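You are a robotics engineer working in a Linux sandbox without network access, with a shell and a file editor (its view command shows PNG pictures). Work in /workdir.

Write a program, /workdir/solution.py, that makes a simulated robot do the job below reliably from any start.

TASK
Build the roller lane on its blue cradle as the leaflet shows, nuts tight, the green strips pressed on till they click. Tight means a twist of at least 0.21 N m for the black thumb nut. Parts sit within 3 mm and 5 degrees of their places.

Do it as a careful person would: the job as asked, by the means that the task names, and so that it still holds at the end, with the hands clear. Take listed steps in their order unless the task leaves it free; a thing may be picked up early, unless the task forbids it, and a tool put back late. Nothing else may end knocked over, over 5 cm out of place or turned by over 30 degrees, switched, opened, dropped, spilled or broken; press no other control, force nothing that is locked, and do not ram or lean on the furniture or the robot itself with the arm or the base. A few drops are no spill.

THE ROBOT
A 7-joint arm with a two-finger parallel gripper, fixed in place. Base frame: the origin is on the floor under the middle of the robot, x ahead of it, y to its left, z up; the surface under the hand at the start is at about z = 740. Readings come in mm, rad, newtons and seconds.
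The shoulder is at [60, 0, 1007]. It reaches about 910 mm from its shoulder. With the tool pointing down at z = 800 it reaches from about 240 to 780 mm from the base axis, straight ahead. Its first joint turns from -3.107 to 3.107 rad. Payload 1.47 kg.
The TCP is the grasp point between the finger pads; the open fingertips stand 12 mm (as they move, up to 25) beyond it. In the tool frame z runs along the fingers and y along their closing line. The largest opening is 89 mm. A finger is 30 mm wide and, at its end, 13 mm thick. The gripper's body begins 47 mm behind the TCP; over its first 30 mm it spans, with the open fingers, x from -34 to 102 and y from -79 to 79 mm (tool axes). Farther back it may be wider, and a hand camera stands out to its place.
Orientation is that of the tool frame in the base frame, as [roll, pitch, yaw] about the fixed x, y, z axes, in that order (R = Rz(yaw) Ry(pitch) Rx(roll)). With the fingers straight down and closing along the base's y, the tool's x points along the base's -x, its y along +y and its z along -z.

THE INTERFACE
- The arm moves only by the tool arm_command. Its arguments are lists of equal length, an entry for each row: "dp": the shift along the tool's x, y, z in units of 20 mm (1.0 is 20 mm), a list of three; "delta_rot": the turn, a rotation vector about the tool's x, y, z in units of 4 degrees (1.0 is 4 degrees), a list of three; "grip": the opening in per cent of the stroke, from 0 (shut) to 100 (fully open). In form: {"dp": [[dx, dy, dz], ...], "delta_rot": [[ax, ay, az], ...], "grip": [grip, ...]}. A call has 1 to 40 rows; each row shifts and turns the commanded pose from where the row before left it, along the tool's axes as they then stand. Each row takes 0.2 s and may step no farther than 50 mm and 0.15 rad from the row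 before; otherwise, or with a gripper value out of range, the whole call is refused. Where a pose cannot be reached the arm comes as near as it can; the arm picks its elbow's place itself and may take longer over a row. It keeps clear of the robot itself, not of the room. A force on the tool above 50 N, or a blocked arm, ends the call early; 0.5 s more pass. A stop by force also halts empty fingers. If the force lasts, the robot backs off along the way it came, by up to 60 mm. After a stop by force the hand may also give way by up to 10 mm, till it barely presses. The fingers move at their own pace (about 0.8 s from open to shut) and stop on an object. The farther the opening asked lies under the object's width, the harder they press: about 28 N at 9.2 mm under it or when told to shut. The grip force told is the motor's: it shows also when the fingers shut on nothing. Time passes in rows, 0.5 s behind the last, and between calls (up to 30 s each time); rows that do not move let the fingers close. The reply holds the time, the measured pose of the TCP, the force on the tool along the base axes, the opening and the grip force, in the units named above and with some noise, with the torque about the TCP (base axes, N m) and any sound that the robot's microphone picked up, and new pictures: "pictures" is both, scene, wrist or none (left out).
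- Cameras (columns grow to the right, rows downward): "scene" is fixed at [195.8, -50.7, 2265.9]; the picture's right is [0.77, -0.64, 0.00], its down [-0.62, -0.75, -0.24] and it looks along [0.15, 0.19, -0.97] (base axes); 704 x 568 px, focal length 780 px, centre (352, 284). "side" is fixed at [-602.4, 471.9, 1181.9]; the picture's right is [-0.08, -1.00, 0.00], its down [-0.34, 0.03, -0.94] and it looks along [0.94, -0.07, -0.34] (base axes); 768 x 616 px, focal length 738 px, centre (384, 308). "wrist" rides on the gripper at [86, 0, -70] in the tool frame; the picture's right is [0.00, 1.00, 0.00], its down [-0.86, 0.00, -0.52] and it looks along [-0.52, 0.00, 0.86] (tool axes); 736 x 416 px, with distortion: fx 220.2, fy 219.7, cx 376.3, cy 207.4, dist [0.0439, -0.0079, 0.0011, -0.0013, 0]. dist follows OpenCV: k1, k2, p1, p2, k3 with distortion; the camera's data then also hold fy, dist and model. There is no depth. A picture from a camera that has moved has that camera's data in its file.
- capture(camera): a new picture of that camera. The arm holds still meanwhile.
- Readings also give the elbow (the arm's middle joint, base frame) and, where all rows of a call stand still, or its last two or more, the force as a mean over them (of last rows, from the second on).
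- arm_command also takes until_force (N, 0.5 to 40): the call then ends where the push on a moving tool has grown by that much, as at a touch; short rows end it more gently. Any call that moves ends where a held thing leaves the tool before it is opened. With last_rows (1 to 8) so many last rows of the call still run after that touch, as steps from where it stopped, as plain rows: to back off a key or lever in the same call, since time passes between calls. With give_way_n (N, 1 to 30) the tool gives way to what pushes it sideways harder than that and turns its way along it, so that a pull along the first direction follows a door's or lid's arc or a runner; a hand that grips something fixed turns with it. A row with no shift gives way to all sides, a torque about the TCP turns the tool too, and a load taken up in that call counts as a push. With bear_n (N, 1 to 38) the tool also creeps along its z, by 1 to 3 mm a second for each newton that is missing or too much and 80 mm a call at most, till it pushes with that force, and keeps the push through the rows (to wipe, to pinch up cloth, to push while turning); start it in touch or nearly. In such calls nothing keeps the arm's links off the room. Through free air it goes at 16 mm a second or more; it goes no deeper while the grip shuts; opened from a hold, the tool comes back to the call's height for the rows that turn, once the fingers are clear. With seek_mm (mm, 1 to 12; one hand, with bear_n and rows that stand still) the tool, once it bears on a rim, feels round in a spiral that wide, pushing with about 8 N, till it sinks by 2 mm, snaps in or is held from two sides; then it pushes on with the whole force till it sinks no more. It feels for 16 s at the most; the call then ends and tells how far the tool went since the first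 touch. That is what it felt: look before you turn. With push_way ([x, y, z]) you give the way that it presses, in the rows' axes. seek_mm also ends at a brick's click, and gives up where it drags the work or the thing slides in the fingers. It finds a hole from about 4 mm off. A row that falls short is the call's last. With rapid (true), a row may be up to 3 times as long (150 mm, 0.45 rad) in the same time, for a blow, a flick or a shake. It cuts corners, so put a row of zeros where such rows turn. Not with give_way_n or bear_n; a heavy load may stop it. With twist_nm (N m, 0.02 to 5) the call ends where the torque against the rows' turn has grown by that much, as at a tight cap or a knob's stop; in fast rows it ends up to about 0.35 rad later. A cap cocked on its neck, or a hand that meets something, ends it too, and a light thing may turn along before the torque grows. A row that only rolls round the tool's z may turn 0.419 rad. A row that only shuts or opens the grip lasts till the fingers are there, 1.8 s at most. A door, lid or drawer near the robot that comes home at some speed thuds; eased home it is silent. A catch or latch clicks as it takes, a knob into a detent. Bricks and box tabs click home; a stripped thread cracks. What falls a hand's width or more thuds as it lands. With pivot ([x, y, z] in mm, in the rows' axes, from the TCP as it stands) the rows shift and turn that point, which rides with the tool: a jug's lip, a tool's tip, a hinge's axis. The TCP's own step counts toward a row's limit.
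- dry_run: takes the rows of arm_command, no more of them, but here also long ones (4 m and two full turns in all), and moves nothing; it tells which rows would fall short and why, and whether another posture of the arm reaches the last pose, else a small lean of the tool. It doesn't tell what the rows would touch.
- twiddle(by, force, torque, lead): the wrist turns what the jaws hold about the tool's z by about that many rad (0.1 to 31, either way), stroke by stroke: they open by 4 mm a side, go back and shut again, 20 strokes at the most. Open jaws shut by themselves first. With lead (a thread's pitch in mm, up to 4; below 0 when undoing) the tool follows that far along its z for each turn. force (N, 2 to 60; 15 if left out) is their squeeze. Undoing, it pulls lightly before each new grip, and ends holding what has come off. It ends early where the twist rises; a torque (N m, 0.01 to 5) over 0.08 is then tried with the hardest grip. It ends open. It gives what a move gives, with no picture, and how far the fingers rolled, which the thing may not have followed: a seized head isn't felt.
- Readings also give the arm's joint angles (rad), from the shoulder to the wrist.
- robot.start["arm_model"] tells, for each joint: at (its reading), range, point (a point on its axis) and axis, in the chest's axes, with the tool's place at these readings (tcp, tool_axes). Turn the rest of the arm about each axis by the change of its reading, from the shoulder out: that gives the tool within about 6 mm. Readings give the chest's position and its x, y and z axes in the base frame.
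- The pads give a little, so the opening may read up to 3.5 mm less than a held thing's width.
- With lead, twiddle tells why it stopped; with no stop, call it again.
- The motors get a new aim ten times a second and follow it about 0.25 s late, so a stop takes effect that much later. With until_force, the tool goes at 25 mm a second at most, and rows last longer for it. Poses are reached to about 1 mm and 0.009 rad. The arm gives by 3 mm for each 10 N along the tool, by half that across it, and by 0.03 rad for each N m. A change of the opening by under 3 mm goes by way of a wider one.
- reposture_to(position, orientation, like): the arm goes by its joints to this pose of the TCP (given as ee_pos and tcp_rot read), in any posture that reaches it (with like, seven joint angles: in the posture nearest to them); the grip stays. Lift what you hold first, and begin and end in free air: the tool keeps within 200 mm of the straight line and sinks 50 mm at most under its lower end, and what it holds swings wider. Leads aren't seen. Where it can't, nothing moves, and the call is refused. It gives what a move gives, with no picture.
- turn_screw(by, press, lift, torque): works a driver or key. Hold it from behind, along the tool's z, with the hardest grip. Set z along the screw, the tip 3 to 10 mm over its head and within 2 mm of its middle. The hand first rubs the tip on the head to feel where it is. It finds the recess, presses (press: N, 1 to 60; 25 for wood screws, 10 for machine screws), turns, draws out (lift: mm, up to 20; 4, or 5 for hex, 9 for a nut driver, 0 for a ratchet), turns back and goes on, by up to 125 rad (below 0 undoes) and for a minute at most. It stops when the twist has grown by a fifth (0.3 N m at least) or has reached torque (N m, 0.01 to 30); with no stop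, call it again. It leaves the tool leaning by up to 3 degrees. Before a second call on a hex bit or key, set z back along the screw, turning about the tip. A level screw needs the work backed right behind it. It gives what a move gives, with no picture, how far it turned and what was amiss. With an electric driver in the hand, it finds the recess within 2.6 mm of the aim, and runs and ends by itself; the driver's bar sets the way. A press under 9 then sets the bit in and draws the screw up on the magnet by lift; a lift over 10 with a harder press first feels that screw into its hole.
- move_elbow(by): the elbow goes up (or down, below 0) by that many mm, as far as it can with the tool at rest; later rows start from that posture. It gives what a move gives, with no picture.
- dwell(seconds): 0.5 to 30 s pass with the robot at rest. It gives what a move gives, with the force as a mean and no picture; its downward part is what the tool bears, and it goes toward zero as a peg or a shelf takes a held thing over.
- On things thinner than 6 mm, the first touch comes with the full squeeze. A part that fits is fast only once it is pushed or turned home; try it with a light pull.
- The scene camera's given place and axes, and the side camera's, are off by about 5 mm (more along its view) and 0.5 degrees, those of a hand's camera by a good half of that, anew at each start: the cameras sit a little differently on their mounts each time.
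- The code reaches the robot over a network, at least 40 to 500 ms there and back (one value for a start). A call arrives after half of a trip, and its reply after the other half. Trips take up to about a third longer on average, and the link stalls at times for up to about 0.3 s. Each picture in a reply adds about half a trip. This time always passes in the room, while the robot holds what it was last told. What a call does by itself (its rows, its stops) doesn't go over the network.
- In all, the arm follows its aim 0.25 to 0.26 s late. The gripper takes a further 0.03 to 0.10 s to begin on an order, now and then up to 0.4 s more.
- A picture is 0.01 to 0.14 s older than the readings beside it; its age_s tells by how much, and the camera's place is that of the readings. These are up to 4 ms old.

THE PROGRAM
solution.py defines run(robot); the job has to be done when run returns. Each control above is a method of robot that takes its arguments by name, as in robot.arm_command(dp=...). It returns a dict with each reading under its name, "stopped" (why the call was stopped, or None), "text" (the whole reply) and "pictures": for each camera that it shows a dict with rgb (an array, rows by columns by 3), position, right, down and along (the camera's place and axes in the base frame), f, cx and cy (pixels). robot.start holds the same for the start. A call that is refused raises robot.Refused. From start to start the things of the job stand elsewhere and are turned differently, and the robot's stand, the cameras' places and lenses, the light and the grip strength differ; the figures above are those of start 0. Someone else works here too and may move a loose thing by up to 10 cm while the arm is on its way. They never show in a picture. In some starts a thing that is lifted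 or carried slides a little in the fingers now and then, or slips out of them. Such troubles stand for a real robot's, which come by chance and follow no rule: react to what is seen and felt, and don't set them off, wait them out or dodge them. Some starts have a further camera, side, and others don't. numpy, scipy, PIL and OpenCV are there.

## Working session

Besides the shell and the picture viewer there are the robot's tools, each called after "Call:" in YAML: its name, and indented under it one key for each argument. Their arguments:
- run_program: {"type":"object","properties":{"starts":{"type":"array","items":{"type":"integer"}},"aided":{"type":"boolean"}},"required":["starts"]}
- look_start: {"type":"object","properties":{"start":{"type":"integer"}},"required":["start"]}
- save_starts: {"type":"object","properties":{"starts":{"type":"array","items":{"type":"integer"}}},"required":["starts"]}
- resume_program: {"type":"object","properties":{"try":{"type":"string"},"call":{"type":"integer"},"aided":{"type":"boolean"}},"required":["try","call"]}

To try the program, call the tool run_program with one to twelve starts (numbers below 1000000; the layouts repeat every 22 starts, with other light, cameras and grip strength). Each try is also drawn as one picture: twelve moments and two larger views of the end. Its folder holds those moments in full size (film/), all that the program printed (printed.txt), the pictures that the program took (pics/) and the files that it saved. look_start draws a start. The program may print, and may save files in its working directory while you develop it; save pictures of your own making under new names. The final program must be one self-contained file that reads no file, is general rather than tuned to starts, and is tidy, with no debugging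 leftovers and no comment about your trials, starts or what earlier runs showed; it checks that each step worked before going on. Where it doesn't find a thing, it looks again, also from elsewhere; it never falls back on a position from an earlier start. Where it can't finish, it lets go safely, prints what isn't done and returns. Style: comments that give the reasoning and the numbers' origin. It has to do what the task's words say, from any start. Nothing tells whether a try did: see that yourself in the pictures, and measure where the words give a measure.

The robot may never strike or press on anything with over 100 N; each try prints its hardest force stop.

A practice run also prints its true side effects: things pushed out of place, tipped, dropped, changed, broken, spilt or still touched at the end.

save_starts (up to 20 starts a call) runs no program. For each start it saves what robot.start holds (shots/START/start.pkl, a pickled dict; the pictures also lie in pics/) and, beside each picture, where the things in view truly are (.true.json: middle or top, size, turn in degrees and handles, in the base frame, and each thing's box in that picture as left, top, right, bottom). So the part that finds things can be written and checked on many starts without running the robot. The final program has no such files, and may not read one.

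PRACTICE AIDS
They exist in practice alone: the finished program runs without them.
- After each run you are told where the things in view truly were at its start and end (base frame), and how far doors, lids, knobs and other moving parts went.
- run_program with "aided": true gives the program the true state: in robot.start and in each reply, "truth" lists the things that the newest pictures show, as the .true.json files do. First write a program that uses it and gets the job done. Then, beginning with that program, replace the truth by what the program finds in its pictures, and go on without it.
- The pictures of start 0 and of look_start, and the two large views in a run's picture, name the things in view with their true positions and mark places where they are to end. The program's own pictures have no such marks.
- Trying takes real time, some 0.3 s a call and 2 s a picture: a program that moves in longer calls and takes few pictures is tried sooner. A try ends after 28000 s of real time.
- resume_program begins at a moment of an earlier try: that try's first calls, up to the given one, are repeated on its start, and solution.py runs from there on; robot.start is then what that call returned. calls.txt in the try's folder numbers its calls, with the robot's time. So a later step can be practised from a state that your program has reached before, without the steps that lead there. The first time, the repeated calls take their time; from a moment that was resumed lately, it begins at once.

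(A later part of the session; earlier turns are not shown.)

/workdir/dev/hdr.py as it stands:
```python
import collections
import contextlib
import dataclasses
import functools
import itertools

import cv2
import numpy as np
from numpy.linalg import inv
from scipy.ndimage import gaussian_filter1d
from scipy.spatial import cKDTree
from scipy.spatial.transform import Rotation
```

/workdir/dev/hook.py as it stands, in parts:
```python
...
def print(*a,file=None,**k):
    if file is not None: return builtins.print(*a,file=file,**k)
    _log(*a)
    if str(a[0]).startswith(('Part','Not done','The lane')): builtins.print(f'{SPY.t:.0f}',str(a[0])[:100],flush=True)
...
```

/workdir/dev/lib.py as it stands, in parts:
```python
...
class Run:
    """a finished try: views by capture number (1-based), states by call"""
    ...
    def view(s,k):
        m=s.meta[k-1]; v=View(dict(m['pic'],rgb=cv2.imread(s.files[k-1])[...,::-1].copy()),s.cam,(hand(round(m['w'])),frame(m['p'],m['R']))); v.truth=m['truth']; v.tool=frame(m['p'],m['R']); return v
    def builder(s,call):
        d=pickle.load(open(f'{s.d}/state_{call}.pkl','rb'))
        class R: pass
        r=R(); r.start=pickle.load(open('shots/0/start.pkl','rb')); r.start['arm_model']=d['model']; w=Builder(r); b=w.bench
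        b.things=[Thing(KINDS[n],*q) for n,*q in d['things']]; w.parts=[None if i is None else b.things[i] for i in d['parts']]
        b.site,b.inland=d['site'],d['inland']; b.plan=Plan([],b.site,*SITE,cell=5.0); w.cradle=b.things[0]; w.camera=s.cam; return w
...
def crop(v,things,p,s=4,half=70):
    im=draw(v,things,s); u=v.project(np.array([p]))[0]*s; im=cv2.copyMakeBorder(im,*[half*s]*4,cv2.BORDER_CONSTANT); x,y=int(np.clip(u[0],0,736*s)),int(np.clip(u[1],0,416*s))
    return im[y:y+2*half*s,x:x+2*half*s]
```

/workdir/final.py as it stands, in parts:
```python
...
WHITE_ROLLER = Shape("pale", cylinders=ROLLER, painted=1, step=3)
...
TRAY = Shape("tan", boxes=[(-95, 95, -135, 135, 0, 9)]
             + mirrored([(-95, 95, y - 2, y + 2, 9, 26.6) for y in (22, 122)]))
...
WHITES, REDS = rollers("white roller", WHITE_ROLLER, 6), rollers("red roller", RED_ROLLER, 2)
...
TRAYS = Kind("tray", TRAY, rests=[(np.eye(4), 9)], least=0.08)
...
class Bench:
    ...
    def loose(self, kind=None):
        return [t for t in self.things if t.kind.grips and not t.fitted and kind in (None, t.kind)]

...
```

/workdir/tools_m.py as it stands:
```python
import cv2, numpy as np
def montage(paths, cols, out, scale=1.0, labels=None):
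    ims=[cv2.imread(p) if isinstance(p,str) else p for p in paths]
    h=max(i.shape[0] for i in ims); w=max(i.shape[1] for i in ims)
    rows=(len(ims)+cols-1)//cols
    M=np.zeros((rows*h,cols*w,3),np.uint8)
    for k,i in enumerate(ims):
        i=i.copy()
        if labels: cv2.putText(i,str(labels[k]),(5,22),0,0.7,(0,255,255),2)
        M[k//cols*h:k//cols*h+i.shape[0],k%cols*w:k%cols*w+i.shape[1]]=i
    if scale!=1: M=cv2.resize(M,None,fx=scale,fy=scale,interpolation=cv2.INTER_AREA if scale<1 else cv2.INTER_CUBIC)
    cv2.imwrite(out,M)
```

Call:
run_program:
  starts: [220,221,222,223,224,225,226,227,228,229]

```text
start 220: the program ran to its end; ended at 1649 s after 956 calls; force stops 0; side effects: none; picture: runs/023_start220/film.png
truly, at the start (base frame, mm): blue lane cradle middle [387.0, 235.0, 757.0], turned -45.0 degrees; slotted rail middle [467.0, 368.0, 757.0], turned -45.0 degrees; slotted rail middle [524.0, 417.0, 757.0], turned 131.0 degrees; white roller middle [57.0, 564.0, 751.0], turned 73.0 degrees; white roller middle [70.0, 427.0, 751.0], turned 136.0 degrees; white roller middle [298.0, 518.0, 762.0], turned 45.0 degrees; white roller middle [233.0, 583.0, 762.0], turned 45.0 degrees; red brake roller middle [154.0, 692.0, 751.0], turned 0.0 degrees; white roller middle [249.0, 371.0, 751.0], turned -91.0 degrees; white roller middle [200.0, 616.0, 762.0], turned 45.0 degrees; red brake roller middle [360.0, 637.0, 751.0], turned 65.0 degrees; yellow end stop middle [584.0, 134.0, 782.0], turned -46.0 degrees; green guide strip middle [755.0, -68.0, 751.0], turned -125.0 degrees; green guide strip middle [762.0, 77.0, 751.0], turned 49.0 degrees; black thumb nut middle [627.0, 205.0, 762.0], turned 126.0 degrees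; black thumb nut middle [497.0, 32.0, 762.0], turned 39.0 degrees
truly, at the end (base frame, mm): blue lane cradle middle [385.0, 235.0, 757.0], turned -46.0 degrees; slotted rail middle [411.0, 311.0, 773.0], turned -46.0 degrees; slotted rail middle [308.0, 213.0, 773.0], turned 134.0 degrees; white roller middle [401.0, 219.0, 777.0], turned 44.0 degrees; white roller middle [429.0, 190.0, 777.0], turned 44.0 degrees; white roller middle [262.0, 363.0, 777.0], turned 44.0 degrees; white roller middle [290.0, 333.0, 777.0], turned 44.0 degrees; red brake roller middle [456.0, 160.0, 777.0], turned 44.0 degrees; white roller middle [345.0, 276.0, 777.0], turned -136.0 degrees; white roller middle [318.0, 305.0, 777.0], turned 44.0 degrees; red brake roller middle [374.0, 248.0, 777.0], turned 44.0 degrees; yellow end stop middle [483.0, 134.0, 781.0], turned -46.0 degrees; green guide strip middle [324.0, 227.0, 795.0], turned 134.0 degrees; green guide strip middle [396.0, 296.0, 795.0], turned -46.0 degrees; black thumb nut middle [486.0, 245.0, 781.0], turned 104.0 degrees; black thumb nut middle [233.0, 279.0, 781.0], turned 20.0 degrees
200 Part 2 (rail): a move ended early (stopped in row 3: the held thing left the tool; the commanded pos
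806 Part 6 (thumb nut): a move ended early (stopped in row 11: the held thing left the tool; the command
1069 Part 8 (white roller): a move ended early (stopped in row 11: the held thing left the tool; the comm
1383 Part 13 (white roller): the white roller had to be laid down and taken anew.
1649 The lane is built.

start 221: the program ran to its end; ended at 2306 s after 1210 calls; force stops 0; side effects: none; picture: runs/023_start221/film.png
truly, at the start (base frame, mm): blue lane cradle middle [440.0, -7.0, 757.0], turned -90.0 degrees; slotted rail middle [593.0, 51.0, 757.0], turned -95.0 degrees; slotted rail middle [671.0, 50.0, 757.0], turned -91.0 degrees; white roller middle [330.0, 305.0, 751.0], turned -87.0 degrees; white roller middle [406.0, 467.0, 751.0], turned -131.0 degrees; white roller middle [577.0, 256.0, 762.0], turned 0.0 degrees; white roller middle [598.0, 348.0, 760.0], turned -100.0 degrees; red brake roller middle [433.0, 348.0, 762.0], turned 0.0 degrees; white roller middle [453.0, 188.0, 751.0], turned 161.0 degrees; white roller middle [577.0, 490.0, 751.0], turned 166.0 degrees; red brake roller middle [677.0, 364.0, 751.0], turned -97.0 degrees; yellow end stop middle [492.0, -231.0, 782.0], turned -53.0 degrees; green guide strip middle [532.0, -323.0, 751.0], turned -4.0 degrees; green guide strip middle [572.0, -379.0, 751.0], turned 5.0 degrees; black thumb nut middle [385.0, -237.0, 762.0], turned -122.0 degrees; black thumb nut middle [490.0, -447.0, 762.0], turned 175.0 degrees
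truly, at the end (base frame, mm): blue lane cradle middle [439.0, -6.0, 757.0], turned -90.0 degrees; slotted rail middle [510.0, 30.0, 773.0], turned -90.0 degrees; slotted rail middle [369.0, 31.0, 773.0], turned 90.0 degrees; white roller middle [440.0, 130.0, 777.0], turned 180.0 degrees; white roller middle [440.0, 51.0, 777.0], turned 180.0 degrees; white roller middle [440.0, 170.0, 777.0], turned -1.0 degrees; white roller middle [610.0, 340.0, 760.0], turned -111.0 degrees; red brake roller middle [439.0, 10.0, 777.0], turned 0.0 degrees; white roller middle [440.0, 90.0, 777.0], turned 180.0 degrees; white roller middle [440.0, -30.0, 777.0], turned 180.0 degrees; red brake roller middle [677.0, 364.0, 751.0], turned -97.0 degrees; yellow end stop middle [492.0, -231.0, 782.0], turned -53.0 degrees; green guide strip middle [532.0, -323.0, 751.0], turned -4.0 degrees; green guide strip middle [572.0, -379.0, 751.0], turned 5.0 degrees; black thumb nut middle [361.0, 131.0, 781.0], turned -118.0 degrees; black thumb nut middle [359.0, -69.0, 781.0], turned -173.0 degrees
815 Part 6 (thumb nut): a move ended early (stopped in row 2: the held thing left the tool; the commande
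1313 Part 12 (white roller): a move ended early (stopped in row 11: the held thing left the tool; the com
1475 Part 13 (white roller): the white roller is not in the fingers.
1567 Part 13 (white roller): the white roller is not in the fingers.
1677 Part 13 (white roller): the white roller is not in the fingers.
1775 Part 13 (white roller): the hand met something on its way down.
1825 Part 13 (white roller): the white roller is not in the fingers.
1925 Part 13 (white roller): the hand met something on its way down.
1981 Part 13 (white roller): the white roller is not in the fingers.
2056 Part 13 (white roller): the hand met something on its way down.
2125 Part 13 (white roller): the white roller was not under the hand.
2179 Part 13 (white roller): the hand met something on its way down.
2232 Part 13 (white roller): the white roller is not in the fingers.
2304 Part 13 (white roller): the hand met something on its way down.
2306 Not done: parts 13 (white roller), 14 (red roller), 15 (guide strip), 16 (guide strip), 17 (end stop

start 222: the program ran to its end; ended at 1424 s after 891 calls; force stops 0; side effects: none; picture: runs/023_start222/film.png
truly, at the start (base frame, mm): blue lane cradle middle [352.0, 341.0, 757.0], turned -45.0 degrees; slotted rail middle [436.0, 481.0, 757.0], turned -49.0 degrees; slotted rail middle [566.0, 506.0, 757.0], turned 134.0 degrees; white roller middle [128.0, 555.0, 762.0], turned 45.0 degrees; white roller middle [17.0, 698.0, 751.0], turned 103.0 degrees; white roller middle [262.0, 624.0, 762.0], turned 45.0 degrees; white roller middle [194.0, 465.0, 751.0], turned -126.0 degrees; red brake roller middle [19.0, 524.0, 751.0], turned 140.0 degrees; white roller middle [183.0, 688.0, 760.0], turned -63.0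 degrees; white roller middle [136.0, 799.0, 751.0], turned -138.0 degrees; red brake roller middle [253.0, 766.0, 751.0], turned 123.0 degrees; yellow end stop middle [669.0, 310.0, 782.0], turned -48.0 degrees; green guide strip middle [735.0, 52.0, 751.0], turned 35.0 degrees; green guide strip middle [719.0, 157.0, 751.0], turned 49.0 degrees; black thumb nut middle [521.0, 184.0, 762.0], turned 62.0 degrees; black thumb nut middle [595.0, 236.0, 762.0], turned -118.0 degrees
truly, at the end (base frame, mm): blue lane cradle middle [350.0, 338.0, 757.0], turned -45.0 degrees; slotted rail middle [373.0, 415.0, 773.0], turned -45.0 degrees; slotted rail middle [273.0, 314.0, 773.0], turned 135.0 degrees; white roller middle [225.0, 464.0, 777.0], turned 45.0 degrees; white roller middle [365.0, 322.0, 777.0], turned 45.0 degrees; white roller middle [253.0, 436.0, 777.0], turned 45.0 degrees; white roller middle [310.0, 380.0, 777.0], turned -135.0 degrees; red brake roller middle [337.0, 350.0, 777.0], turned 45.0 degrees; white roller middle [281.0, 408.0, 777.0], turned -135.0 degrees; white roller middle [393.0, 294.0, 777.0], turned -135.0 degrees; red brake roller middle [422.0, 266.0, 777.0], turned 45.0 degrees; yellow end stop middle [449.0, 238.0, 781.0], turned -45.0 degrees; green guide strip middle [288.0, 329.0, 795.0], turned 135.0 degrees; green guide strip middle [358.0, 400.0, 795.0], turned 135.0 degrees; black thumb nut middle [197.0, 380.0, 781.0], turned 74.0 degrees; black thumb nut middle [338.0, 238.0, 781.0], turned -132.0 degrees
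1124 Part 14 (red roller): the red roller is not in the fingers.
1211 Part 14 (red roller): the red roller had to be laid down and taken anew.
1424 The lane is built.

start 223: the program ran to its end; ended at 1430 s after 851 calls; force stops 0; side effects: none; picture: runs/023_start223/film.png
truly, at the start (base frame, mm): blue lane cradle middle [387.0, 235.0, 757.0], turned -45.0 degrees; slotted rail middle [481.0, 336.0, 757.0], turned 137.0 degrees; slotted rail middle [517.0, 421.0, 757.0], turned -45.0 degrees; white roller middle [163.0, 449.0, 762.0], turned 45.0 degrees; white roller middle [19.0, 472.0, 751.0], turned 130.0 degrees; white roller middle [253.0, 392.0, 751.0], turned -116.0 degrees; white roller middle [344.0, 642.0, 751.0], turned 94.0 degrees; red brake roller middle [33.0, 576.0, 751.0], turned 126.0 degrees; white roller middle [196.0, 416.0, 762.0], turned 45.0 degrees; white roller middle [104.0, 640.0, 751.0], turned -35.0 degrees; red brake roller middle [319.0, 516.0, 760.0], turned -41.0 degrees; yellow end stop middle [679.0, 187.0, 782.0], turned -37.0 degrees; green guide strip middle [716.0, 138.0, 751.0], turned -132.0 degrees; green guide strip middle [734.0, 27.0, 751.0], turned 49.0 degrees; black thumb nut middle [729.0, -76.0, 762.0], turned 104.0 degrees; black thumb nut middle [697.0, 285.0, 762.0], turned 31.0 degrees
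truly, at the end (base frame, mm): blue lane cradle middle [385.0, 235.0, 757.0], turned -44.0 degrees; slotted rail middle [409.0, 312.0, 773.0], turned -44.0 degrees; slotted rail middle [309.0, 210.0, 773.0], turned 135.0 degrees; white roller middle [287.0, 331.0, 777.0], turned 46.0 degrees; white roller middle [431.0, 191.0, 777.0], turned 45.0 degrees; white roller middle [344.0, 275.0, 777.0], turned -134.0 degrees; white roller middle [316.0, 302.0, 777.0], turned 46.0 degrees; red brake roller middle [459.0, 163.0, 777.0], turned 46.0 degrees; white roller middle [259.0, 358.0, 777.0], turned 46.0 degrees; white roller middle [401.0, 219.0, 777.0], turned -134.0 degrees; red brake roller middle [373.0, 247.0, 777.0], turned -134.0 degrees; yellow end stop middle [486.0, 136.0, 781.0], turned -44.0 degrees; green guide strip middle [394.0, 296.0, 795.0], turned 136.0 degrees; green guide strip middle [324.0, 225.0, 795.0], turned -45.0 degrees; black thumb nut middle [374.0, 134.0, 781.0], turned 85.0 degrees; black thumb nut middle [485.0, 247.0, 781.0], turned -19.0 degrees
200 Part 1 (rail): the rail was not under the hand.
1430 The lane is built.

start 224: the program ran to its end; ended at 1604 s after 959 calls; force stops 0; side effects: none; picture: runs/023_start224/film.png
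truly, at the start (base frame, mm): blue lane cradle middle [390.0, 193.0, 757.0], turned -90.0 degrees; slotted rail middle [538.0, 195.0, 757.0], turned -95.0 degrees; slotted rail middle [634.0, 202.0, 757.0], turned -94.0 degrees; white roller middle [410.0, 503.0, 760.0], turned 78.0 degrees; white roller middle [383.0, 594.0, 762.0], turned 0.0 degrees; white roller middle [287.0, 532.0, 751.0], turned -97.0 degrees; white roller middle [651.0, 537.0, 751.0], turned -143.0 degrees; red brake roller middle [490.0, 678.0, 751.0], turned -79.0 degrees; white roller middle [388.0, 395.0, 751.0], turned -155.0 degrees; white roller middle [332.0, 665.0, 751.0], turned -168.0 degrees; red brake roller middle [603.0, 656.0, 751.0], turned 110.0 degrees; yellow end stop middle [516.0, -97.0, 782.0], turned -114.0 degrees; green guide strip middle [487.0, -244.0, 751.0], turned 11.0 degrees; green guide strip middle [472.0, -177.0, 751.0], turned -1.0 degrees; black thumb nut middle [350.0, -22.0, 762.0], turned -83.0 degrees; black thumb nut middle [436.0, 0.0, 762.0], turned -76.0 degrees
truly, at the end (base frame, mm): blue lane cradle middle [389.0, 191.0, 757.0], turned -89.0 degrees; slotted rail middle [317.0, 228.0, 773.0], turned 91.0 degrees; slotted rail middle [460.0, 229.0, 773.0], turned -89.0 degrees; white roller middle [390.0, 129.0, 777.0], turned 1.0 degrees; white roller middle [388.0, 328.0, 777.0], turned 0.0 degrees; white roller middle [388.0, 369.0, 777.0], turned -180.0 degrees; white roller middle [390.0, 169.0, 777.0], turned -180.0 degrees; red brake roller middle [388.0, 209.0, 777.0], turned -180.0 degrees; white roller middle [387.0, 289.0, 777.0], turned -180.0 degrees; white roller middle [387.0, 249.0, 777.0], turned -180.0 degrees;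 red brake roller middle [389.0, 88.0, 777.0], turned 0.0 degrees; yellow end stop middle [391.0, 50.0, 781.0], turned -89.0 degrees; green guide strip middle [338.0, 229.0, 795.0], turned 91.0 degrees; green guide strip middle [439.0, 229.0, 795.0], turned 91.0 degrees; black thumb nut middle [469.0, 129.0, 781.0], turned -101.0 degrees; black thumb nut middle [308.0, 328.0, 781.0], turned -3.0 degrees
547 Part 5 (thumb nut): the thumb nut was not under the hand.
1239 Part 13 (white roller): the white roller had to be laid down and taken anew.
1364 Part 14 (red roller): the red roller had to be laid down and taken anew.
1604 The lane is built.

start 225: the program ran to its end; ended at 1398 s after 867 calls; force stops 0; side effects: none; picture: runs/023_start225/film.png
truly, at the start (base frame, mm): blue lane cradle middle [340.0, -107.0, 757.0], turned -90.0 degrees; slotted rail middle [498.0, -76.0, 757.0], turned -88.0 degrees; slotted rail middle [601.0, -93.0, 757.0], turned -88.0 degrees; white roller middle [247.0, 322.0, 751.0], turned 53.0 degrees; white roller middle [350.0, 349.0, 756.0], turned -98.0 degrees; white roller middle [477.0, 156.0, 762.0], turned 0.0 degrees; white roller middle [583.0, 195.0, 751.0], turned -114.0 degrees; red brake roller middle [246.0, 171.0, 751.0], turned -94.0 degrees; white roller middle [333.0, 156.0, 762.0], turned 0.0 degrees; white roller middle [498.0, 335.0, 757.0], turned 114.0 degrees; red brake roller middle [459.0, 119.0, 751.0], turned 1.0 degrees; yellow end stop middle [574.0, -341.0, 782.0], turned -100.0 degrees; green guide strip middle [492.0, -425.0, 751.0], turned -174.0 degrees; green guide strip middle [375.0, -479.0, 751.0], turned 3.0 degrees; black thumb nut middle [511.0, -530.0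, 762.0], turned -32.0 degrees; black thumb nut middle [348.0, -311.0, 762.0], turned -95.0 degrees
truly, at the end (base frame, mm): blue lane cradle middle [338.0, -105.0, 757.0], turned -90.0 degrees; slotted rail middle [409.0, -68.0, 773.0], turned -90.0 degrees; slotted rail middle [267.0, -69.0, 773.0], turned 90.0 degrees; white roller middle [338.0, -48.0, 777.0], turned 0.0 degrees; white roller middle [338.0, -128.0, 777.0], turned -180.0 degrees; white roller middle [337.0, 32.0, 777.0], turned 0.0 degrees; white roller middle [337.0, -8.0, 777.0], turned -180.0 degrees; red brake roller middle [338.0, -89.0, 777.0], turned -180.0 degrees; white roller middle [337.0, 72.0, 777.0], turned 0.0 degrees; white roller middle [338.0, -168.0, 777.0], turned 0.0 degrees; red brake roller middle [339.0, -209.0, 777.0], turned 0.0 degrees; yellow end stop middle [339.0, -246.0, 781.0], turned -89.0 degrees; green guide strip middle [388.0, -68.0, 795.0], turned 90.0 degrees; green guide strip middle [289.0, -69.0, 795.0], turned -90.0 degrees; black thumb nut middle [416.0, 32.0, 781.0], turned -19.0 degrees; black thumb nut middle [417.0, -168.0, 781.0], turned -113.0 degrees
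1398 The lane is built.

start 226: the program ran to its end; ended at 1732 s after 1035 calls; force stops 0; side effects: none; picture: runs/023_start226/film.png
truly, at the start (base frame, mm): blue lane cradle middle [387.0, 306.0, 757.0], turned -45.0 degrees; slotted rail middle [461.0, 442.0, 757.0], turned -42.0 degrees; slotted rail middle [426.0, 610.0, 757.0], turned 136.0 degrees; white roller middle [100.0, 394.0, 751.0], turned 132.0 degrees; white roller middle [75.0, 552.0, 762.0], turned 43.0 degrees; white roller middle [275.0, 549.0, 762.0], turned 43.0 degrees; white roller middle [212.0, 616.0, 762.0], turned 43.0 degrees; red brake roller middle [107.0, 518.0, 762.0], turned 43.0 degrees; white roller middle [48.0, 622.0, 751.0], turned 6.0 degrees; white roller middle [154.0, 774.0, 751.0], turned 3.0 degrees; red brake roller middle [244.0, 582.0, 762.0], turned 43.0 degrees; yellow end stop middle [573.0, 190.0, 782.0], turned -51.0 degrees; green guide strip middle [659.0, 137.0, 751.0], turned 49.0 degrees; green guide strip middle [698.0, 106.0, 751.0], turned 47.0 degrees; black thumb nut middle [661.0, 314.0, 762.0], turned 71.0 degrees; black thumb nut middle [764.0, -2.0, 762.0], turned -56.0 degrees
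truly, at the end (base frame, mm): blue lane cradle middle [386.0, 306.0, 757.0], turned -45.0 degrees; slotted rail middle [410.0, 383.0, 773.0], turned -45.0 degrees; slotted rail middle [310.0, 282.0, 773.0], turned 135.0 degrees; white roller middle [402.0, 289.0, 777.0], turned 45.0 degrees; white roller middle [317.0, 375.0, 777.0], turned 45.0 degrees; white roller middle [260.0, 431.0, 777.0], turned 45.0 degrees; white roller middle [289.0, 403.0, 777.0], turned 45.0 degrees; red brake roller middle [459.0, 233.0, 777.0], turned 45.0 degrees; white roller middle [346.0, 346.0, 777.0], turned 45.0 degrees; white roller middle [431.0, 262.0, 777.0], turned 45.0 degrees; red brake roller middle [374.0, 318.0, 777.0], turned 45.0 degrees; yellow end stop middle [485.0, 207.0, 781.0], turned -45.0 degrees; green guide strip middle [395.0, 368.0, 795.0], turned 135.0 degrees; green guide strip middle [325.0, 297.0, 795.0], turned 135.0 degrees; black thumb nut middle [486.0, 318.0, 781.0], turned 54.0 degrees; black thumb nut middle [345.0, 459.0, 781.0], turned -44.0 degrees
815 Part 7 (white roller): the white roller was not under the hand.
855 Part 7 (white roller): a move ended early (stopped in row 1: the held thing left the tool; the comma
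913 Part 7 (white roller): a move ended early (stopped in row 3: the held thing left the tool; the comma
1044 Part 7 (white roller): the white roller does not go into its seat.
1445 Part 13 (white roller): the white roller had to be laid down and taken anew.
1732 The lane is built.

start 227: the program ran to its end; ended at 1607 s after 807 calls; force stops 0; side effects: none; picture: runs/023_start227/film.png
truly, at the start (base frame, mm): blue lane cradle middle [440.0, 43.0, 757.0], turned -90.0 degrees; slotted rail middle [582.0, 76.0, 757.0], turned -89.0 degrees; slotted rail middle [663.0, 127.0, 757.0], turned -85.0 degrees; white roller middle [402.0, 329.0, 762.0], turned 0.0 degrees; white roller middle [401.0, 421.0, 762.0], turned 0.0 degrees; white roller middle [680.0, 428.0, 751.0], turned 80.0 degrees; white roller middle [545.0, 376.0, 762.0], turned 0.0 degrees; red brake roller middle [401.0, 375.0, 762.0], turned 0.0 degrees; white roller middle [455.0, 506.0, 751.0], turned 12.0 degrees; white roller middle [550.0, 485.0, 756.0], turned 99.0 degrees; red brake roller middle [546.0, 330.0, 762.0], turned 0.0 degrees; yellow end stop middle [574.0, -187.0, 782.0], turned -57.0 degrees; green guide strip middle [531.0, -257.0, 751.0], turned -1.0 degrees; green guide strip middle [535.0, -372.0, 751.0], turned -29.0 degrees; black thumb nut middle [682.0, -186.0, 762.0], turned 84.0 degrees; black thumb nut middle [379.0, -198.0, 762.0], turned 22.0 degrees
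truly, at the end (base frame, mm): blue lane cradle middle [440.0, 44.0, 757.0], turned -90.0 degrees; slotted rail middle [511.0, 81.0, 773.0], turned -90.0 degrees; slotted rail middle [370.0, 82.0, 773.0], turned 90.0 degrees; white roller middle [440.0, 222.0, 777.0], turned 0.0 degrees; white roller middle [440.0, 142.0, 777.0], turned 0.0 degrees; white roller middle [439.0, -19.0, 777.0], turned 0.0 degrees; white roller middle [440.0, 182.0, 777.0], turned 0.0 degrees; red brake roller middle [440.0, -59.0, 777.0], turned 0.0 degrees; white roller middle [440.0, 21.0, 777.0], turned 0.0 degrees; white roller middle [440.0, 101.0, 777.0], turned 0.0 degrees; red brake roller middle [441.0, 61.0, 777.0], turned 0.0 degrees; yellow end stop middle [440.0, -98.0, 781.0], turned -90.0 degrees; green guide strip middle [391.0, 82.0, 795.0], turned 90.0 degrees; green guide strip middle [490.0, 81.0, 795.0], turned 90.0 degrees; black thumb nut middle [519.0, 181.0, 781.0], turned 92.0 degrees; black thumb nut middle [361.0, 181.0, 781.0], turned 35.0 degrees
152 Part 1 (rail): the rail was not under the hand.
1606 The lane is built.

start 228: the program ran to its end; ended at 1290 s after 776 calls; force stops 0; side effects: none; picture: runs/023_start228/film.png
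truly, at the start (base frame, mm): blue lane cradle middle [390.0, -157.0, 757.0], turned -90.0 degrees; slotted rail middle [539.0, -133.0, 757.0], turned -93.0 degrees; slotted rail middle [619.0, -126.0, 757.0], turned -88.0 degrees; white roller middle [380.0, 43.0, 751.0], turned -160.0 degrees; white roller middle [395.0, 300.0, 751.0], turned 5.0 degrees; white roller middle [580.0, 323.0, 751.0], turned 170.0 degrees; white roller middle [637.0, 215.0, 751.0], turned -83.0 degrees; red brake roller middle [383.0, 198.0, 762.0], turned 0.0 degrees; white roller middle [383.0, 106.0, 762.0], turned 0.0 degrees; white roller middle [527.0, 244.0, 762.0], turned 0.0 degrees; red brake roller middle [527.0, 152.0, 762.0], turned 0.0 degrees; yellow end stop middle [600.0, -352.0, 782.0], turned -94.0 degrees; green guide strip middle [468.0, -485.0, 751.0], turned 4.0 degrees; green guide strip middle [439.0, -552.0, 751.0], turned 3.0 degrees; black thumb nut middle [499.0, -351.0, 762.0], turned 102.0 degrees; black thumb nut middle [326.0, -385.0, 762.0], turned -25.0 degrees
truly, at the end (base frame, mm): blue lane cradle middle [390.0, -156.0, 757.0], turned -90.0 degrees; slotted rail middle [461.0, -119.0, 773.0], turned -90.0 degrees; slotted rail middle [319.0, -120.0, 773.0], turned 90.0 degrees; white roller middle [390.0, -179.0, 777.0], turned -179.0 degrees; white roller middle [390.0, -220.0, 777.0], turned 1.0 degrees; white roller middle [391.0, -99.0, 777.0], turned -180.0 degrees; white roller middle [391.0, -59.0, 777.0], turned -180.0 degrees; red brake roller middle [390.0, -260.0, 777.0], turned 0.0 degrees; white roller middle [389.0, 20.0, 777.0], turned 0.0 degrees; white roller middle [389.0, -20.0, 777.0], turned 0.0 degrees; red brake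 roller middle [391.0, -140.0, 777.0], turned 0.0 degrees; yellow end stop middle [391.0, -298.0, 781.0], turned -90.0 degrees; green guide strip middle [440.0, -119.0, 795.0], turned -90.0 degrees; green guide strip middle [341.0, -120.0, 795.0], turned -90.0 degrees; black thumb nut middle [469.0, -219.0, 781.0], turned 51.0 degrees; black thumb nut middle [311.0, -220.0, 781.0], turned -45.0 degrees
1290 The lane is built.

start 229: the program ran to its end; ended at 1653 s after 969 calls; force stops 0; side effects: none; picture: runs/023_start229/film.png
truly, at the start (base frame, mm): blue lane cradle middle [352.0, 341.0, 757.0], turned -45.0 degrees; slotted rail middle [426.0, 483.0, 757.0], turned -48.0 degrees; slotted rail middle [491.0, 544.0, 757.0], turned -52.0 degrees; white roller middle [128.0, 555.0, 762.0], turned 45.0 degrees; white roller middle [124.0, 799.0, 751.0], turned -100.0 degrees; white roller middle [234.0, 526.0, 751.0], turned 45.0 degrees; white roller middle [279.0, 740.0, 751.0], turned 148.0 degrees; red brake roller middle [96.0, 588.0, 762.0], turned 45.0 degrees; white roller middle [75.0, 475.0, 751.0], turned -47.0 degrees; white roller middle [70.0, 767.0, 751.0], turned 136.0 degrees; red brake roller middle [230.0, 657.0, 762.0], turned 45.0 degrees; yellow end stop middle [633.0, 285.0, 782.0], turned -32.0 degrees; green guide strip middle [619.0, 169.0, 751.0], turned 47.0 degrees; green guide strip middle [661.0, 115.0, 751.0], turned 37.0 degrees; black thumb nut middle [697.0, 339.0, 762.0], turned 25.0 degrees; black thumb nut middle [484.0, 110.0, 762.0], turned -113.0 degrees
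truly, at the end (base frame, mm): blue lane cradle middle [350.0, 341.0, 757.0], turned -45.0 degrees; slotted rail middle [374.0, 417.0, 773.0], turned -45.0 degrees; slotted rail middle [274.0, 316.0, 773.0], turned 136.0 degrees; white roller middle [224.0, 465.0, 777.0], turned 45.0 degrees; white roller middle [310.0, 382.0, 777.0], turned -135.0 degrees; white roller middle [280.0, 408.0, 777.0], turned 45.0 degrees; white roller middle [395.0, 296.0, 777.0], turned 45.0 degrees; red brake roller middle [423.0, 269.0, 777.0], turned 45.0 degrees; white roller middle [253.0, 438.0, 777.0], turned -135.0 degrees; white roller middle [367.0, 325.0, 777.0], turned 45.0 degrees; red brake roller middle [337.0, 353.0, 777.0], turned 45.0 degrees; yellow end stop middle [450.0, 241.0, 781.0], turned -45.0 degrees; green guide strip middle [359.0, 402.0, 795.0], turned 135.0 degrees; green guide strip middle [289.0, 331.0, 795.0], turned 136.0 degrees; black thumb nut middle [308.0, 493.0, 781.0], turned 37.0 degrees; black thumb nut middle [339.0, 240.0, 781.0], turned -126.0 degrees
1199 Part 13 (white roller): the white roller had to be laid down and taken anew.
1237 Part 13 (white roller): the white roller was not under the hand.
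1527 Part 16 (guide strip): the guide strip does not go into its seat.
1653 The lane is built.
```

```bash
cd /workdir; ls runs/023_start221 | grep -v state; grep -n "STEP 13" runs/023_start221/log.txt | head -2; awk '/STEP 12/{f=1} f' runs/023_start221/log.txt | cut -c1-220 | head -120
```

```text
cal.pkl
calls.txt
film
film.png
log.txt
meta.pkl
moves.txt
pics
printed.txt
solution.py
215:1404 #713 p139 ==== STEP 13 white roller
232:1510 #758 p155 ==== STEP 13 white roller
1278 #636 p118 ==== STEP 12 white roller
1278 #636 p118 PICK white roller [-459.   134.8   11.7] y76.2 p-0.0 r0.0
1290 #644 p121   measure 3 white roller [-458.1  134.7   11.5] y76.3 p-0.0 r0.0 m0.81 moved 0.9 
1290 #644 p121   measure 3 white roller [-310.6  155.4   16.2] y171.8 p3.9 r-0.0 m0.68 moved 8.5 
1296 #648 p122   follow 1 white roller [-458.5  134.4   11.5] y76.3 p-0.0 r0.0 m0.79 moved 0.4 
1296 #648 p122   measure 4 white roller [-458.2  134.6   11.5] y76.4 p0.0 r0.0 m0.80 moved 0.1 
1307 #655 p122   feel False [-457.8  134.1   30.9] y76.4 p-0.2 r-0.0 F [-0.4, 0.1, -0.5] M [-0.02, 0.02, 0.01]
      1311.3 #657 arm_ n=22  p=[522.6, 279.9, 847.4] F=[-0.1, -1.3, 1.1] M=[0.16, 0.08, -0.01] w=0.0 q3=-0.18 q7=0.63 ['stopped in row 11: the held thing left the tool; the commanded pose is now the measured one']
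Part 12 (white roller): a move ended early (stopped in row 11: the held thing left the tool; the commanded pose is now the measured one).
1316 #660 p122 SEARCH [521.  282.1 869.1]
1326 #667 p125   measure 3 white roller [-315.   167.7   17.2] y173.1 p3.0 r-0.1 m0.23 moved 13.1 
1326 #667 p125 GONE [('white roller', '[-315.   167.7   17.2] y173.1 p3.0 r-0.1')]
1326 #667 p125 discover 3 False 0s missing {'white roller': 2}
1326 #667 p125   guesses white roller [(np.float64(0.71), '[-317.5  103.6   33. ] y95.6 p-16.0 r-0.3'), (np.float64(0.51), '[-316.   169.    22.8] y174.0 p-2.7 r0.0'), (np.float64(0.27), '[-98.6 304.9  56. ] y173.3 p0.0 
1337 #673 p128   guesses white roller [(np.float64(0.64), '[-317.2  103.6   32.6] y95.5 p-16.4 r-0.2'), (np.float64(0.51), '[-314.5  168.5   20.9] y173.7 p0.3 r0.0')]
1337 #673 p128 discover 3 True 2s missing {}
       white roller [-317.2  103.6   32.6] y95.5 p-16.4 r-0.2
       white roller [-314.5  168.5   20.9] y173.7 p0.3 r0.0
1347 #679 p131   follow 3 cradle [1.4 0.4 0.3] y0.2 p0.2 r-0.0 m0.61 moved 0.3 
1347 #679 p131 ==== STEP 12 white roller
1347 #679 p131 PICK white roller [-317.2  103.6   32.6] y95.5 p-16.4 r-0.2
1360 #687 p134   measure 3 white roller [-317.3  103.6   32.4] y95.5 p-16.3 r-0.2 m0.86 moved 0.2 
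1363 #690 p135   follow 1 white roller [-316.8   99.8   32.4] y95.7 p-16.3 r-0.2 m0.85 moved 3.9 
1363 #690 p135   measure 4 white roller [-317.2  103.7   32. ] y95.6 p-16.2 r-0.2 m0.85 moved 0.4 
1374 #695 p135   feel False [-317.9  102.8   51.2] y95.6 p-16.4 r-0.3 F [0.3, -0.6, -0.9] M [0.0, -0.01, -0.02]
1384 #699 p135   feel False [61.9  0.8 69.3] y90.3 p-0.4 r-0.3 F [0.9, 0.6, -0.3] M [0.0, 0.03, -0.03]
1384 #700 p136   slide [0. 0. 2.] -1 deg planned 
1384 #700 p136   cradle match 0.69 share 0.32
1395 #705 p136   feel True [61.6 -0.6 36.8] y90.3 p-0.3 r0.1 F [-0.3, -0.9, 0.3] M [0.0, 0.09, -0.01]
1404 #713 p139   measure 3 white roller [62.3  2.  37.6] y90.2 p0.0 r0.0 m0.89 moved 1.7 
1404 #713 p139 ==== STEP 13 white roller
1404 #713 p139 PICK white roller [-314.5  168.5   20.9] y173.7 p0.3 r0.0
1418 #721 p142   measure 3 white roller [-314.3  168.1   20.5] y173.6 p0.2 r0.0 m0.87 moved 0.6 
1418 #721 p142   plan white roller None 0.6s
1418 #721 p142 PICK white roller [-314.3  168.1   20.5] y173.6 p0.2 r0.0
1429 #729 p145   measure 3 white roller [-314.4  168.4   20.2] y173.4 p-0.3 r0.0 m0.88 moved 0.4 
1429 #729 p145   plan white roller [ 45.8 -10.6  17.5] dir [-0.0, 0.0, -1.0] 42 cost 14.2 roll -36 29.5s
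1464 #733 p146   follow 1 white roller [-312.6  168.    20.2] y173.7 p-0.2 r0.0 m0.58 moved 1.8 
1464 #733 p146   measure 4 white roller [-314.5  168.3   20.6] y173.6 p0.3 r0.0 m0.78 moved 0.4 
Part 13 (white roller): the white roller is not in the fingers.
1478 #738 p146 SEARCH [611.  345.  760.4]
1489 #746 p149 discover 3 False 0s missing {'white roller': 1}
1489 #746 p149   guesses white roller [(np.float64(0.61), '[-311.6  173.6   21.5] y170.5 p0.8 r0.0'), (np.float64(0.17), '[-167.4   50.1   69.2] y89.9 p-0.4 r0.2'), (np.float64(0.16), '[-38.3  -2.9  48. ] y88.3 p-0.0 r-0
1500 #752 p152   guesses white roller [(np.float64(0.61), '[-310.6  173.7   21.5] y170.7 p1.6 r-0.0')]
1500 #752 p152 discover 3 True 1s missing {}
       white roller [-310.6  173.7   21.5] y170.7 p1.6 r-0.0
1510 #758 p155   follow 3 cradle [1.6 0.5 0.3] y0.2 p0.2 r-0.0 m0.67 moved 0.2 
1510 #758 p155 ==== STEP 13 white roller
1510 #758 p155   plan white roller None 2.9s
1510 #758 p155 PICK white roller [-310.6  173.7   21.5] y170.7 p1.6 r-0.0
1526 #766 p158   measure 3 white roller [-310.8  173.4   20. ] y170.3 p0.6 r0.0 m0.78 moved 1.6 
1526 #766 p158   plan white roller None 3.0s
1526 #766 p158 PICK white roller [-310.8  173.4   20. ] y170.3 p0.6 r0.0
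1539 #774 p161   measure 3 white roller [-310.4  173.3   19.9] y170.5 p0.9 r0.0 m0.79 moved 0.4 
1539 #774 p161   plan white roller [47.   0.  17.5] dir [-0.0, 0.0, -1.0] 34 cost 7.7 roll -46 10.1s
1554 #778 p162   follow 1 white roller [-309.5  172.9   20. ] y170.7 p0.9 r0.0 m0.80 moved 1.0 
1554 #778 p162   measure 4 white roller [-310.5  173.2   20.8] y170.7 p1.4 r0.0 m0.79 moved 0.9 
Part 13 (white roller): the white roller is not in the fingers.
1570 #784 p162 SEARCH [614.8 341.3 760.4]
1581 #792 p165 discover 3 False 0s missing {'white roller': 1}
1581 #792 p165   guesses white roller [(np.float64(0.63), '[-310.9  172.7   21.4] y170.7 p-0.2 r-0.0'), (np.float64(0.19), '[-166.2   51.    68. ] y90.1 p0.2 r0.3'), (np.float64(0.14), '[-38.5  -2.5  48. ] y89.3 p0.0 r-0
1592 #798 p168   guesses white roller [(np.float64(0.62), '[-311.2  172.1   21.2] y170.7 p2.1 r0.0')]
1592 #798 p168 discover 3 True 1s missing {}
       white roller [-311.2  172.1   21.2] y170.7 p2.1 r0.0
1602 #804 p171   follow 3 cradle [1.8 0.4 0.2] y0.1 p0.2 r0.0 m0.65 moved 0.1 
1602 #804 p171 ==== STEP 13 white roller
1602 #804 p171   plan white roller None 2.1s
1602 #804 p171 PICK white roller [-311.2  172.1   21.2] y170.7 p2.1 r0.0
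1617 #812 p174   measure 3 white roller [-310.7  172.1   20.3] y170.9 p1.4 r0.0 m0.83 moved 1.1 
1617 #812 p174   plan white roller None 1.7s
1617 #812 p174 PICK white roller [-310.7  172.1   20.3] y170.9 p1.4 r0.0
1628 #820 p177   measure 3 white roller [-311.   172.5   20.2] y170.7 p0.9 r0.0 m0.83 moved 0.5 
1628 #820 p177   plan white roller [37.  -8.5 17.5] dir [-0.0, 0.0, -1.0] 42 cost 11.9 roll -34 30.0s
1663 #824 p178   follow 1 white roller [-310.1  171.4   20.2] y170.8 p0.9 r0.0 m0.67 moved 1.4 
1663 #824 p178   measure 4 white roller [-311.3  172.1   21.2] y170.5 p1.4 r0.0 m0.78 moved 1.1 
Part 13 (white roller): the white roller is not in the fingers.
1680 #832 p178 SEARCH [614.  342.1 760.9]
1690 #840 p181 discover 3 False 0s missing {'white roller': 1}
1690 #840 p181   guesses white roller [(np.float64(0.54), '[-306.8  170.2   22.8] y159.2 p-0.6 r0.0'), (np.float64(0.19), '[-166.3   50.8   68. ] y89.5 p-1.4 r0.2'), (np.float64(0.18), '[-38.6  -6.3  48. ] y88.9 p0.0 r-0
1701 #846 p184   guesses white roller [(np.float64(0.57), '[-308.1  170.5   22.2] y159.1 p-0.2 r0.0')]
1701 #846 p184 discover 3 True 1s missing {}
       white roller [-308.1  170.5   22.2] y159.1 p-0.2 r0.0
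1711 #852 p187   follow 3 cradle [1.7 0.4 0.3] y0.1 p0.2 r0.0 m0.67 moved 0.1 
1711 #852 p187 SEARCH None
1732 #865 p193 discover 6 False 0s missing {}
1732 #865 p193 ==== STEP 13 white roller
1732 #865 p193 PICK white roller [-308.1  170.5   22.2] y159.1 p-0.2 r0.0
1744 #873 p196   measure 3 white roller [-308.5  170.5   21.6] y158.5 p1.3 r0.0 m0.76 moved 0.7 
1744 #873 p196   plan white roller None 2.1s
1744 #873 p196 PICK white roller [-308.5  170.5   21.6] y158.5 p1.3 r0.0
1758 #881 p199   measure 3 white roller [-308.9  170.8   21.8] y158.5 p1.3 r0.0 m0.69 moved 0.5 
1758 #881 p199   plan white roller [-45.8  10.6  17.5] dir [-0.0, 0.0, -1.0] 42 cost 7.0 roll -25 5.5s
1768 #885 p200   follow 1 white roller [-308.3  170.1   21.7] y158.9 p1.3 r0.0 m0.60 moved 0.9 
1768 #885 p200   measure 4 white roller [-308.3  170.    20.2] y159.0 p0.7 r0.0 m0.72 moved 1.9 
1773 #888 p200   feel empty stopped [-268.5  143.8   50.3] y146.0 p0.7 r-0.1
Part 13 (white roller): the hand met something on its way down.
1783 #895 p203   follow 3 cradle [1.7 0.4 0.2] y0.1 p0.2 r0.1 m0.67 moved 0.1 
1783 #895 p203 ==== STEP 13 white roller
1783 #895 p203 PICK white roller [-308.3  170.    20.2] y159.0 p0.7 r0.0
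1795 #903 p206   measure 3 white roller [-307.9  170.6   22.6] y159.1 p-0.2 r0.0 m0.73 moved 2.5 
1795 #903 p206   plan white roller None 1.8s
1795 #903 p206 PICK white roller [-307.9  170.6   22.6] y159.1 p-0.2 r0.0
1806 #911 p209   measure 3 white roller [-308.3  170.9   22.6] y159.0 p0.0 r-0.0 m0.71 moved 0.5 
1806 #911 p209   plan white roller [38.  -0.  17.5] dir [-0.0, -0.0, -1.0] 34 cost 7.2 roll -35 4.1s
1815 #915 p210   follow 1 white roller [-309.6  171.3   22.5] y159.4 p0.0 r-0.0 m0.73 moved 1.4 
1815 #915 p210   measure 4 white roller [-308.5  171.    22.5] y159.1 p0.3 r-0.0 m0.71 moved 0.2 
Part 13 (white roller): the white roller is not in the fingers.
1829 #920 p210 SEARCH [613.7 339.  762.1]
1840 #928 p213 discover 3 False 0s missing {'white roller': 1}
1840 #928 p213   guesses white roller [(np.float64(0.57), '[-307.2  170.8   22.1] y159.2 p-0.5 r-0.0'), (np.float64(0.18), '[-164.7   51.2   64.9] y91.1 p1.5 r0.3'), (np.float64(0.11), '[-38.2  -3.2  48. ] y87.9 p-0.0 r-
1851 #934 p216   guesses white roller [(np.float64(0.58), '[-307.9  170.8   22.2] y159.1 p-0.0 r0.0')]
1851 #934 p216 discover 3 True 2s missing {}
       white roller [-307.9  170.8   22.2] y159.1 p-0.0 r0.0
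1862 #940 p219   follow 3 cradle [1.9 0.4 0.2] y0.1 p0.2 r0.1 m0.68 moved 0.2 
1862 #940 p219 SEARCH None
1884 #953 p225 discover 6 False 0s missing {}
1884 #953 p225 ==== STEP 13 white roller
1884 #953 p225 PICK white roller [-307.9  170.8   22.2] y159.1 p-0.0 r0.0
1897 #961 p228   measure 3 white roller [-307.9  170.9   22.6] y159.2 p-0.4 r-0.0 m0.73 moved 0.4 
1897 #961 p228   plan white roller None 1.3s
```

View /workdir/runs/023_start221/film.png

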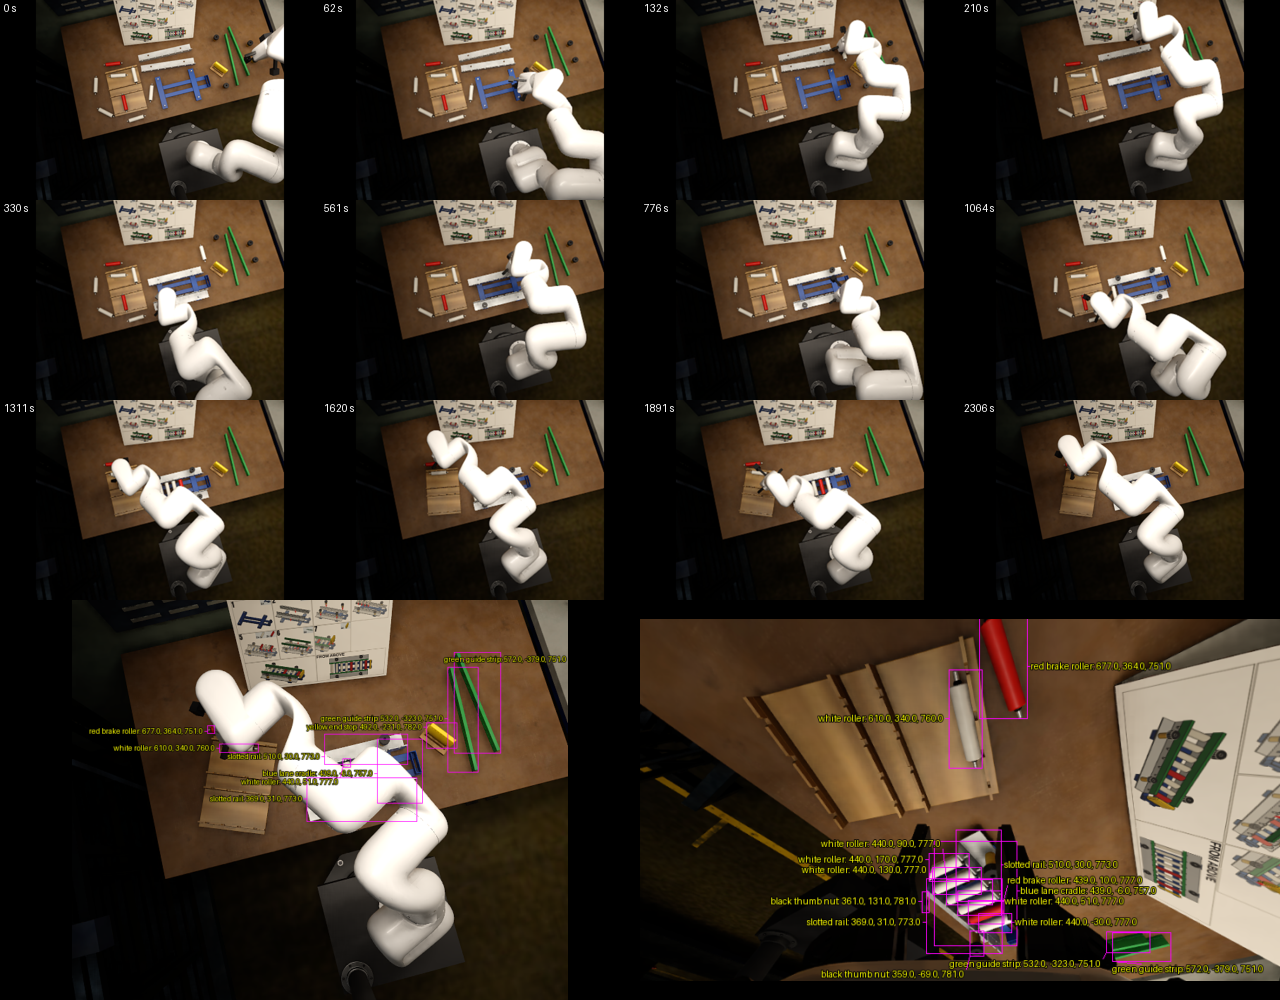

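```bash
cd /workdir && export OMP_NUM_THREADS=1 OPENBLAS_NUM_THREADS=1; grep -n "tray" runs/023_start221/log.txt | head; sed -n '/#733 /,/#738 /p' runs/023_start221/moves.txt | cut -c1-230; cat > dev/n31.py <<'E'
exec(open('dev/lib.py').read())
r=Run('023_start221'); w=r.builder(713); b=w.bench
tray=[t for t in b.things if t.kind is TRAYS][0]
ro=min(b.loose(WHITES),key=lambda t:np.linalg.norm(t.middle-(600,348,760)))
ims=[crop(r.view(k),[(TRAY,tray.pose),(WHITE_ROLLER,ro.pose)],ro.middle,3,100) for k in (143,144,145,146,147,148)]
cv2.imwrite('tmp/a.png',np.vstack([np.hstack(ims[:3]),np.hstack(ims[3:])]))
print((inv(tray.pose)@ro.pose)[:3])
E
python3 dev/n31.py
```

```text
22:       tray [-293.6   64.4    0.7] y0.4 p-0.1 r0.0
1463.7 #733 capture 146
1465.6 #734 arm_ n=1  p=[626.0, 389.7, 800.2] F=[0.0, 0.4, -0.4] M=[-0.01, -0.04, 0.03] w=41.5 q3=0.15 q7=-0.56 
1468.3 #735 arm_ n=9 {'until_force': 6} p=[626.5, 389.5, 779.0] F=[-1.0, 0.5, -0.3] M=[0.02, 0.05, 0.01] w=41.9 q3=0.15 q7=-0.56 
1474.8 #736 arm_ n=1  p=[626.5, 389.3, 779.3] F=[-0.5, -0.1, 2.8] M=[-0.08, -0.03, 0.25] w=26.5 q3=0.15 q7=-0.57 
1476.4 #737 arm_ n=1  p=[626.4, 390.1, 777.6] F=[-0.1, -1.1, 0.7] M=[-0.01, 0.03, 0.04] w=28.0 q3=0.15 q7=-0.56 
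1478.0 #738 arm_ n=4  p=[626.3, 390.0, 807.6] F=[-0.1, 0.4, 0.0] M=[-0.04, 0.0, 0.02] w=28.0 q3=0.15 q7=-0.56 
[[ -0.99  -0.12   0.   -20.16]
 [  0.12  -0.99  -0.   104.3 ]
 [  0.     0.     1.    20.17]]
```

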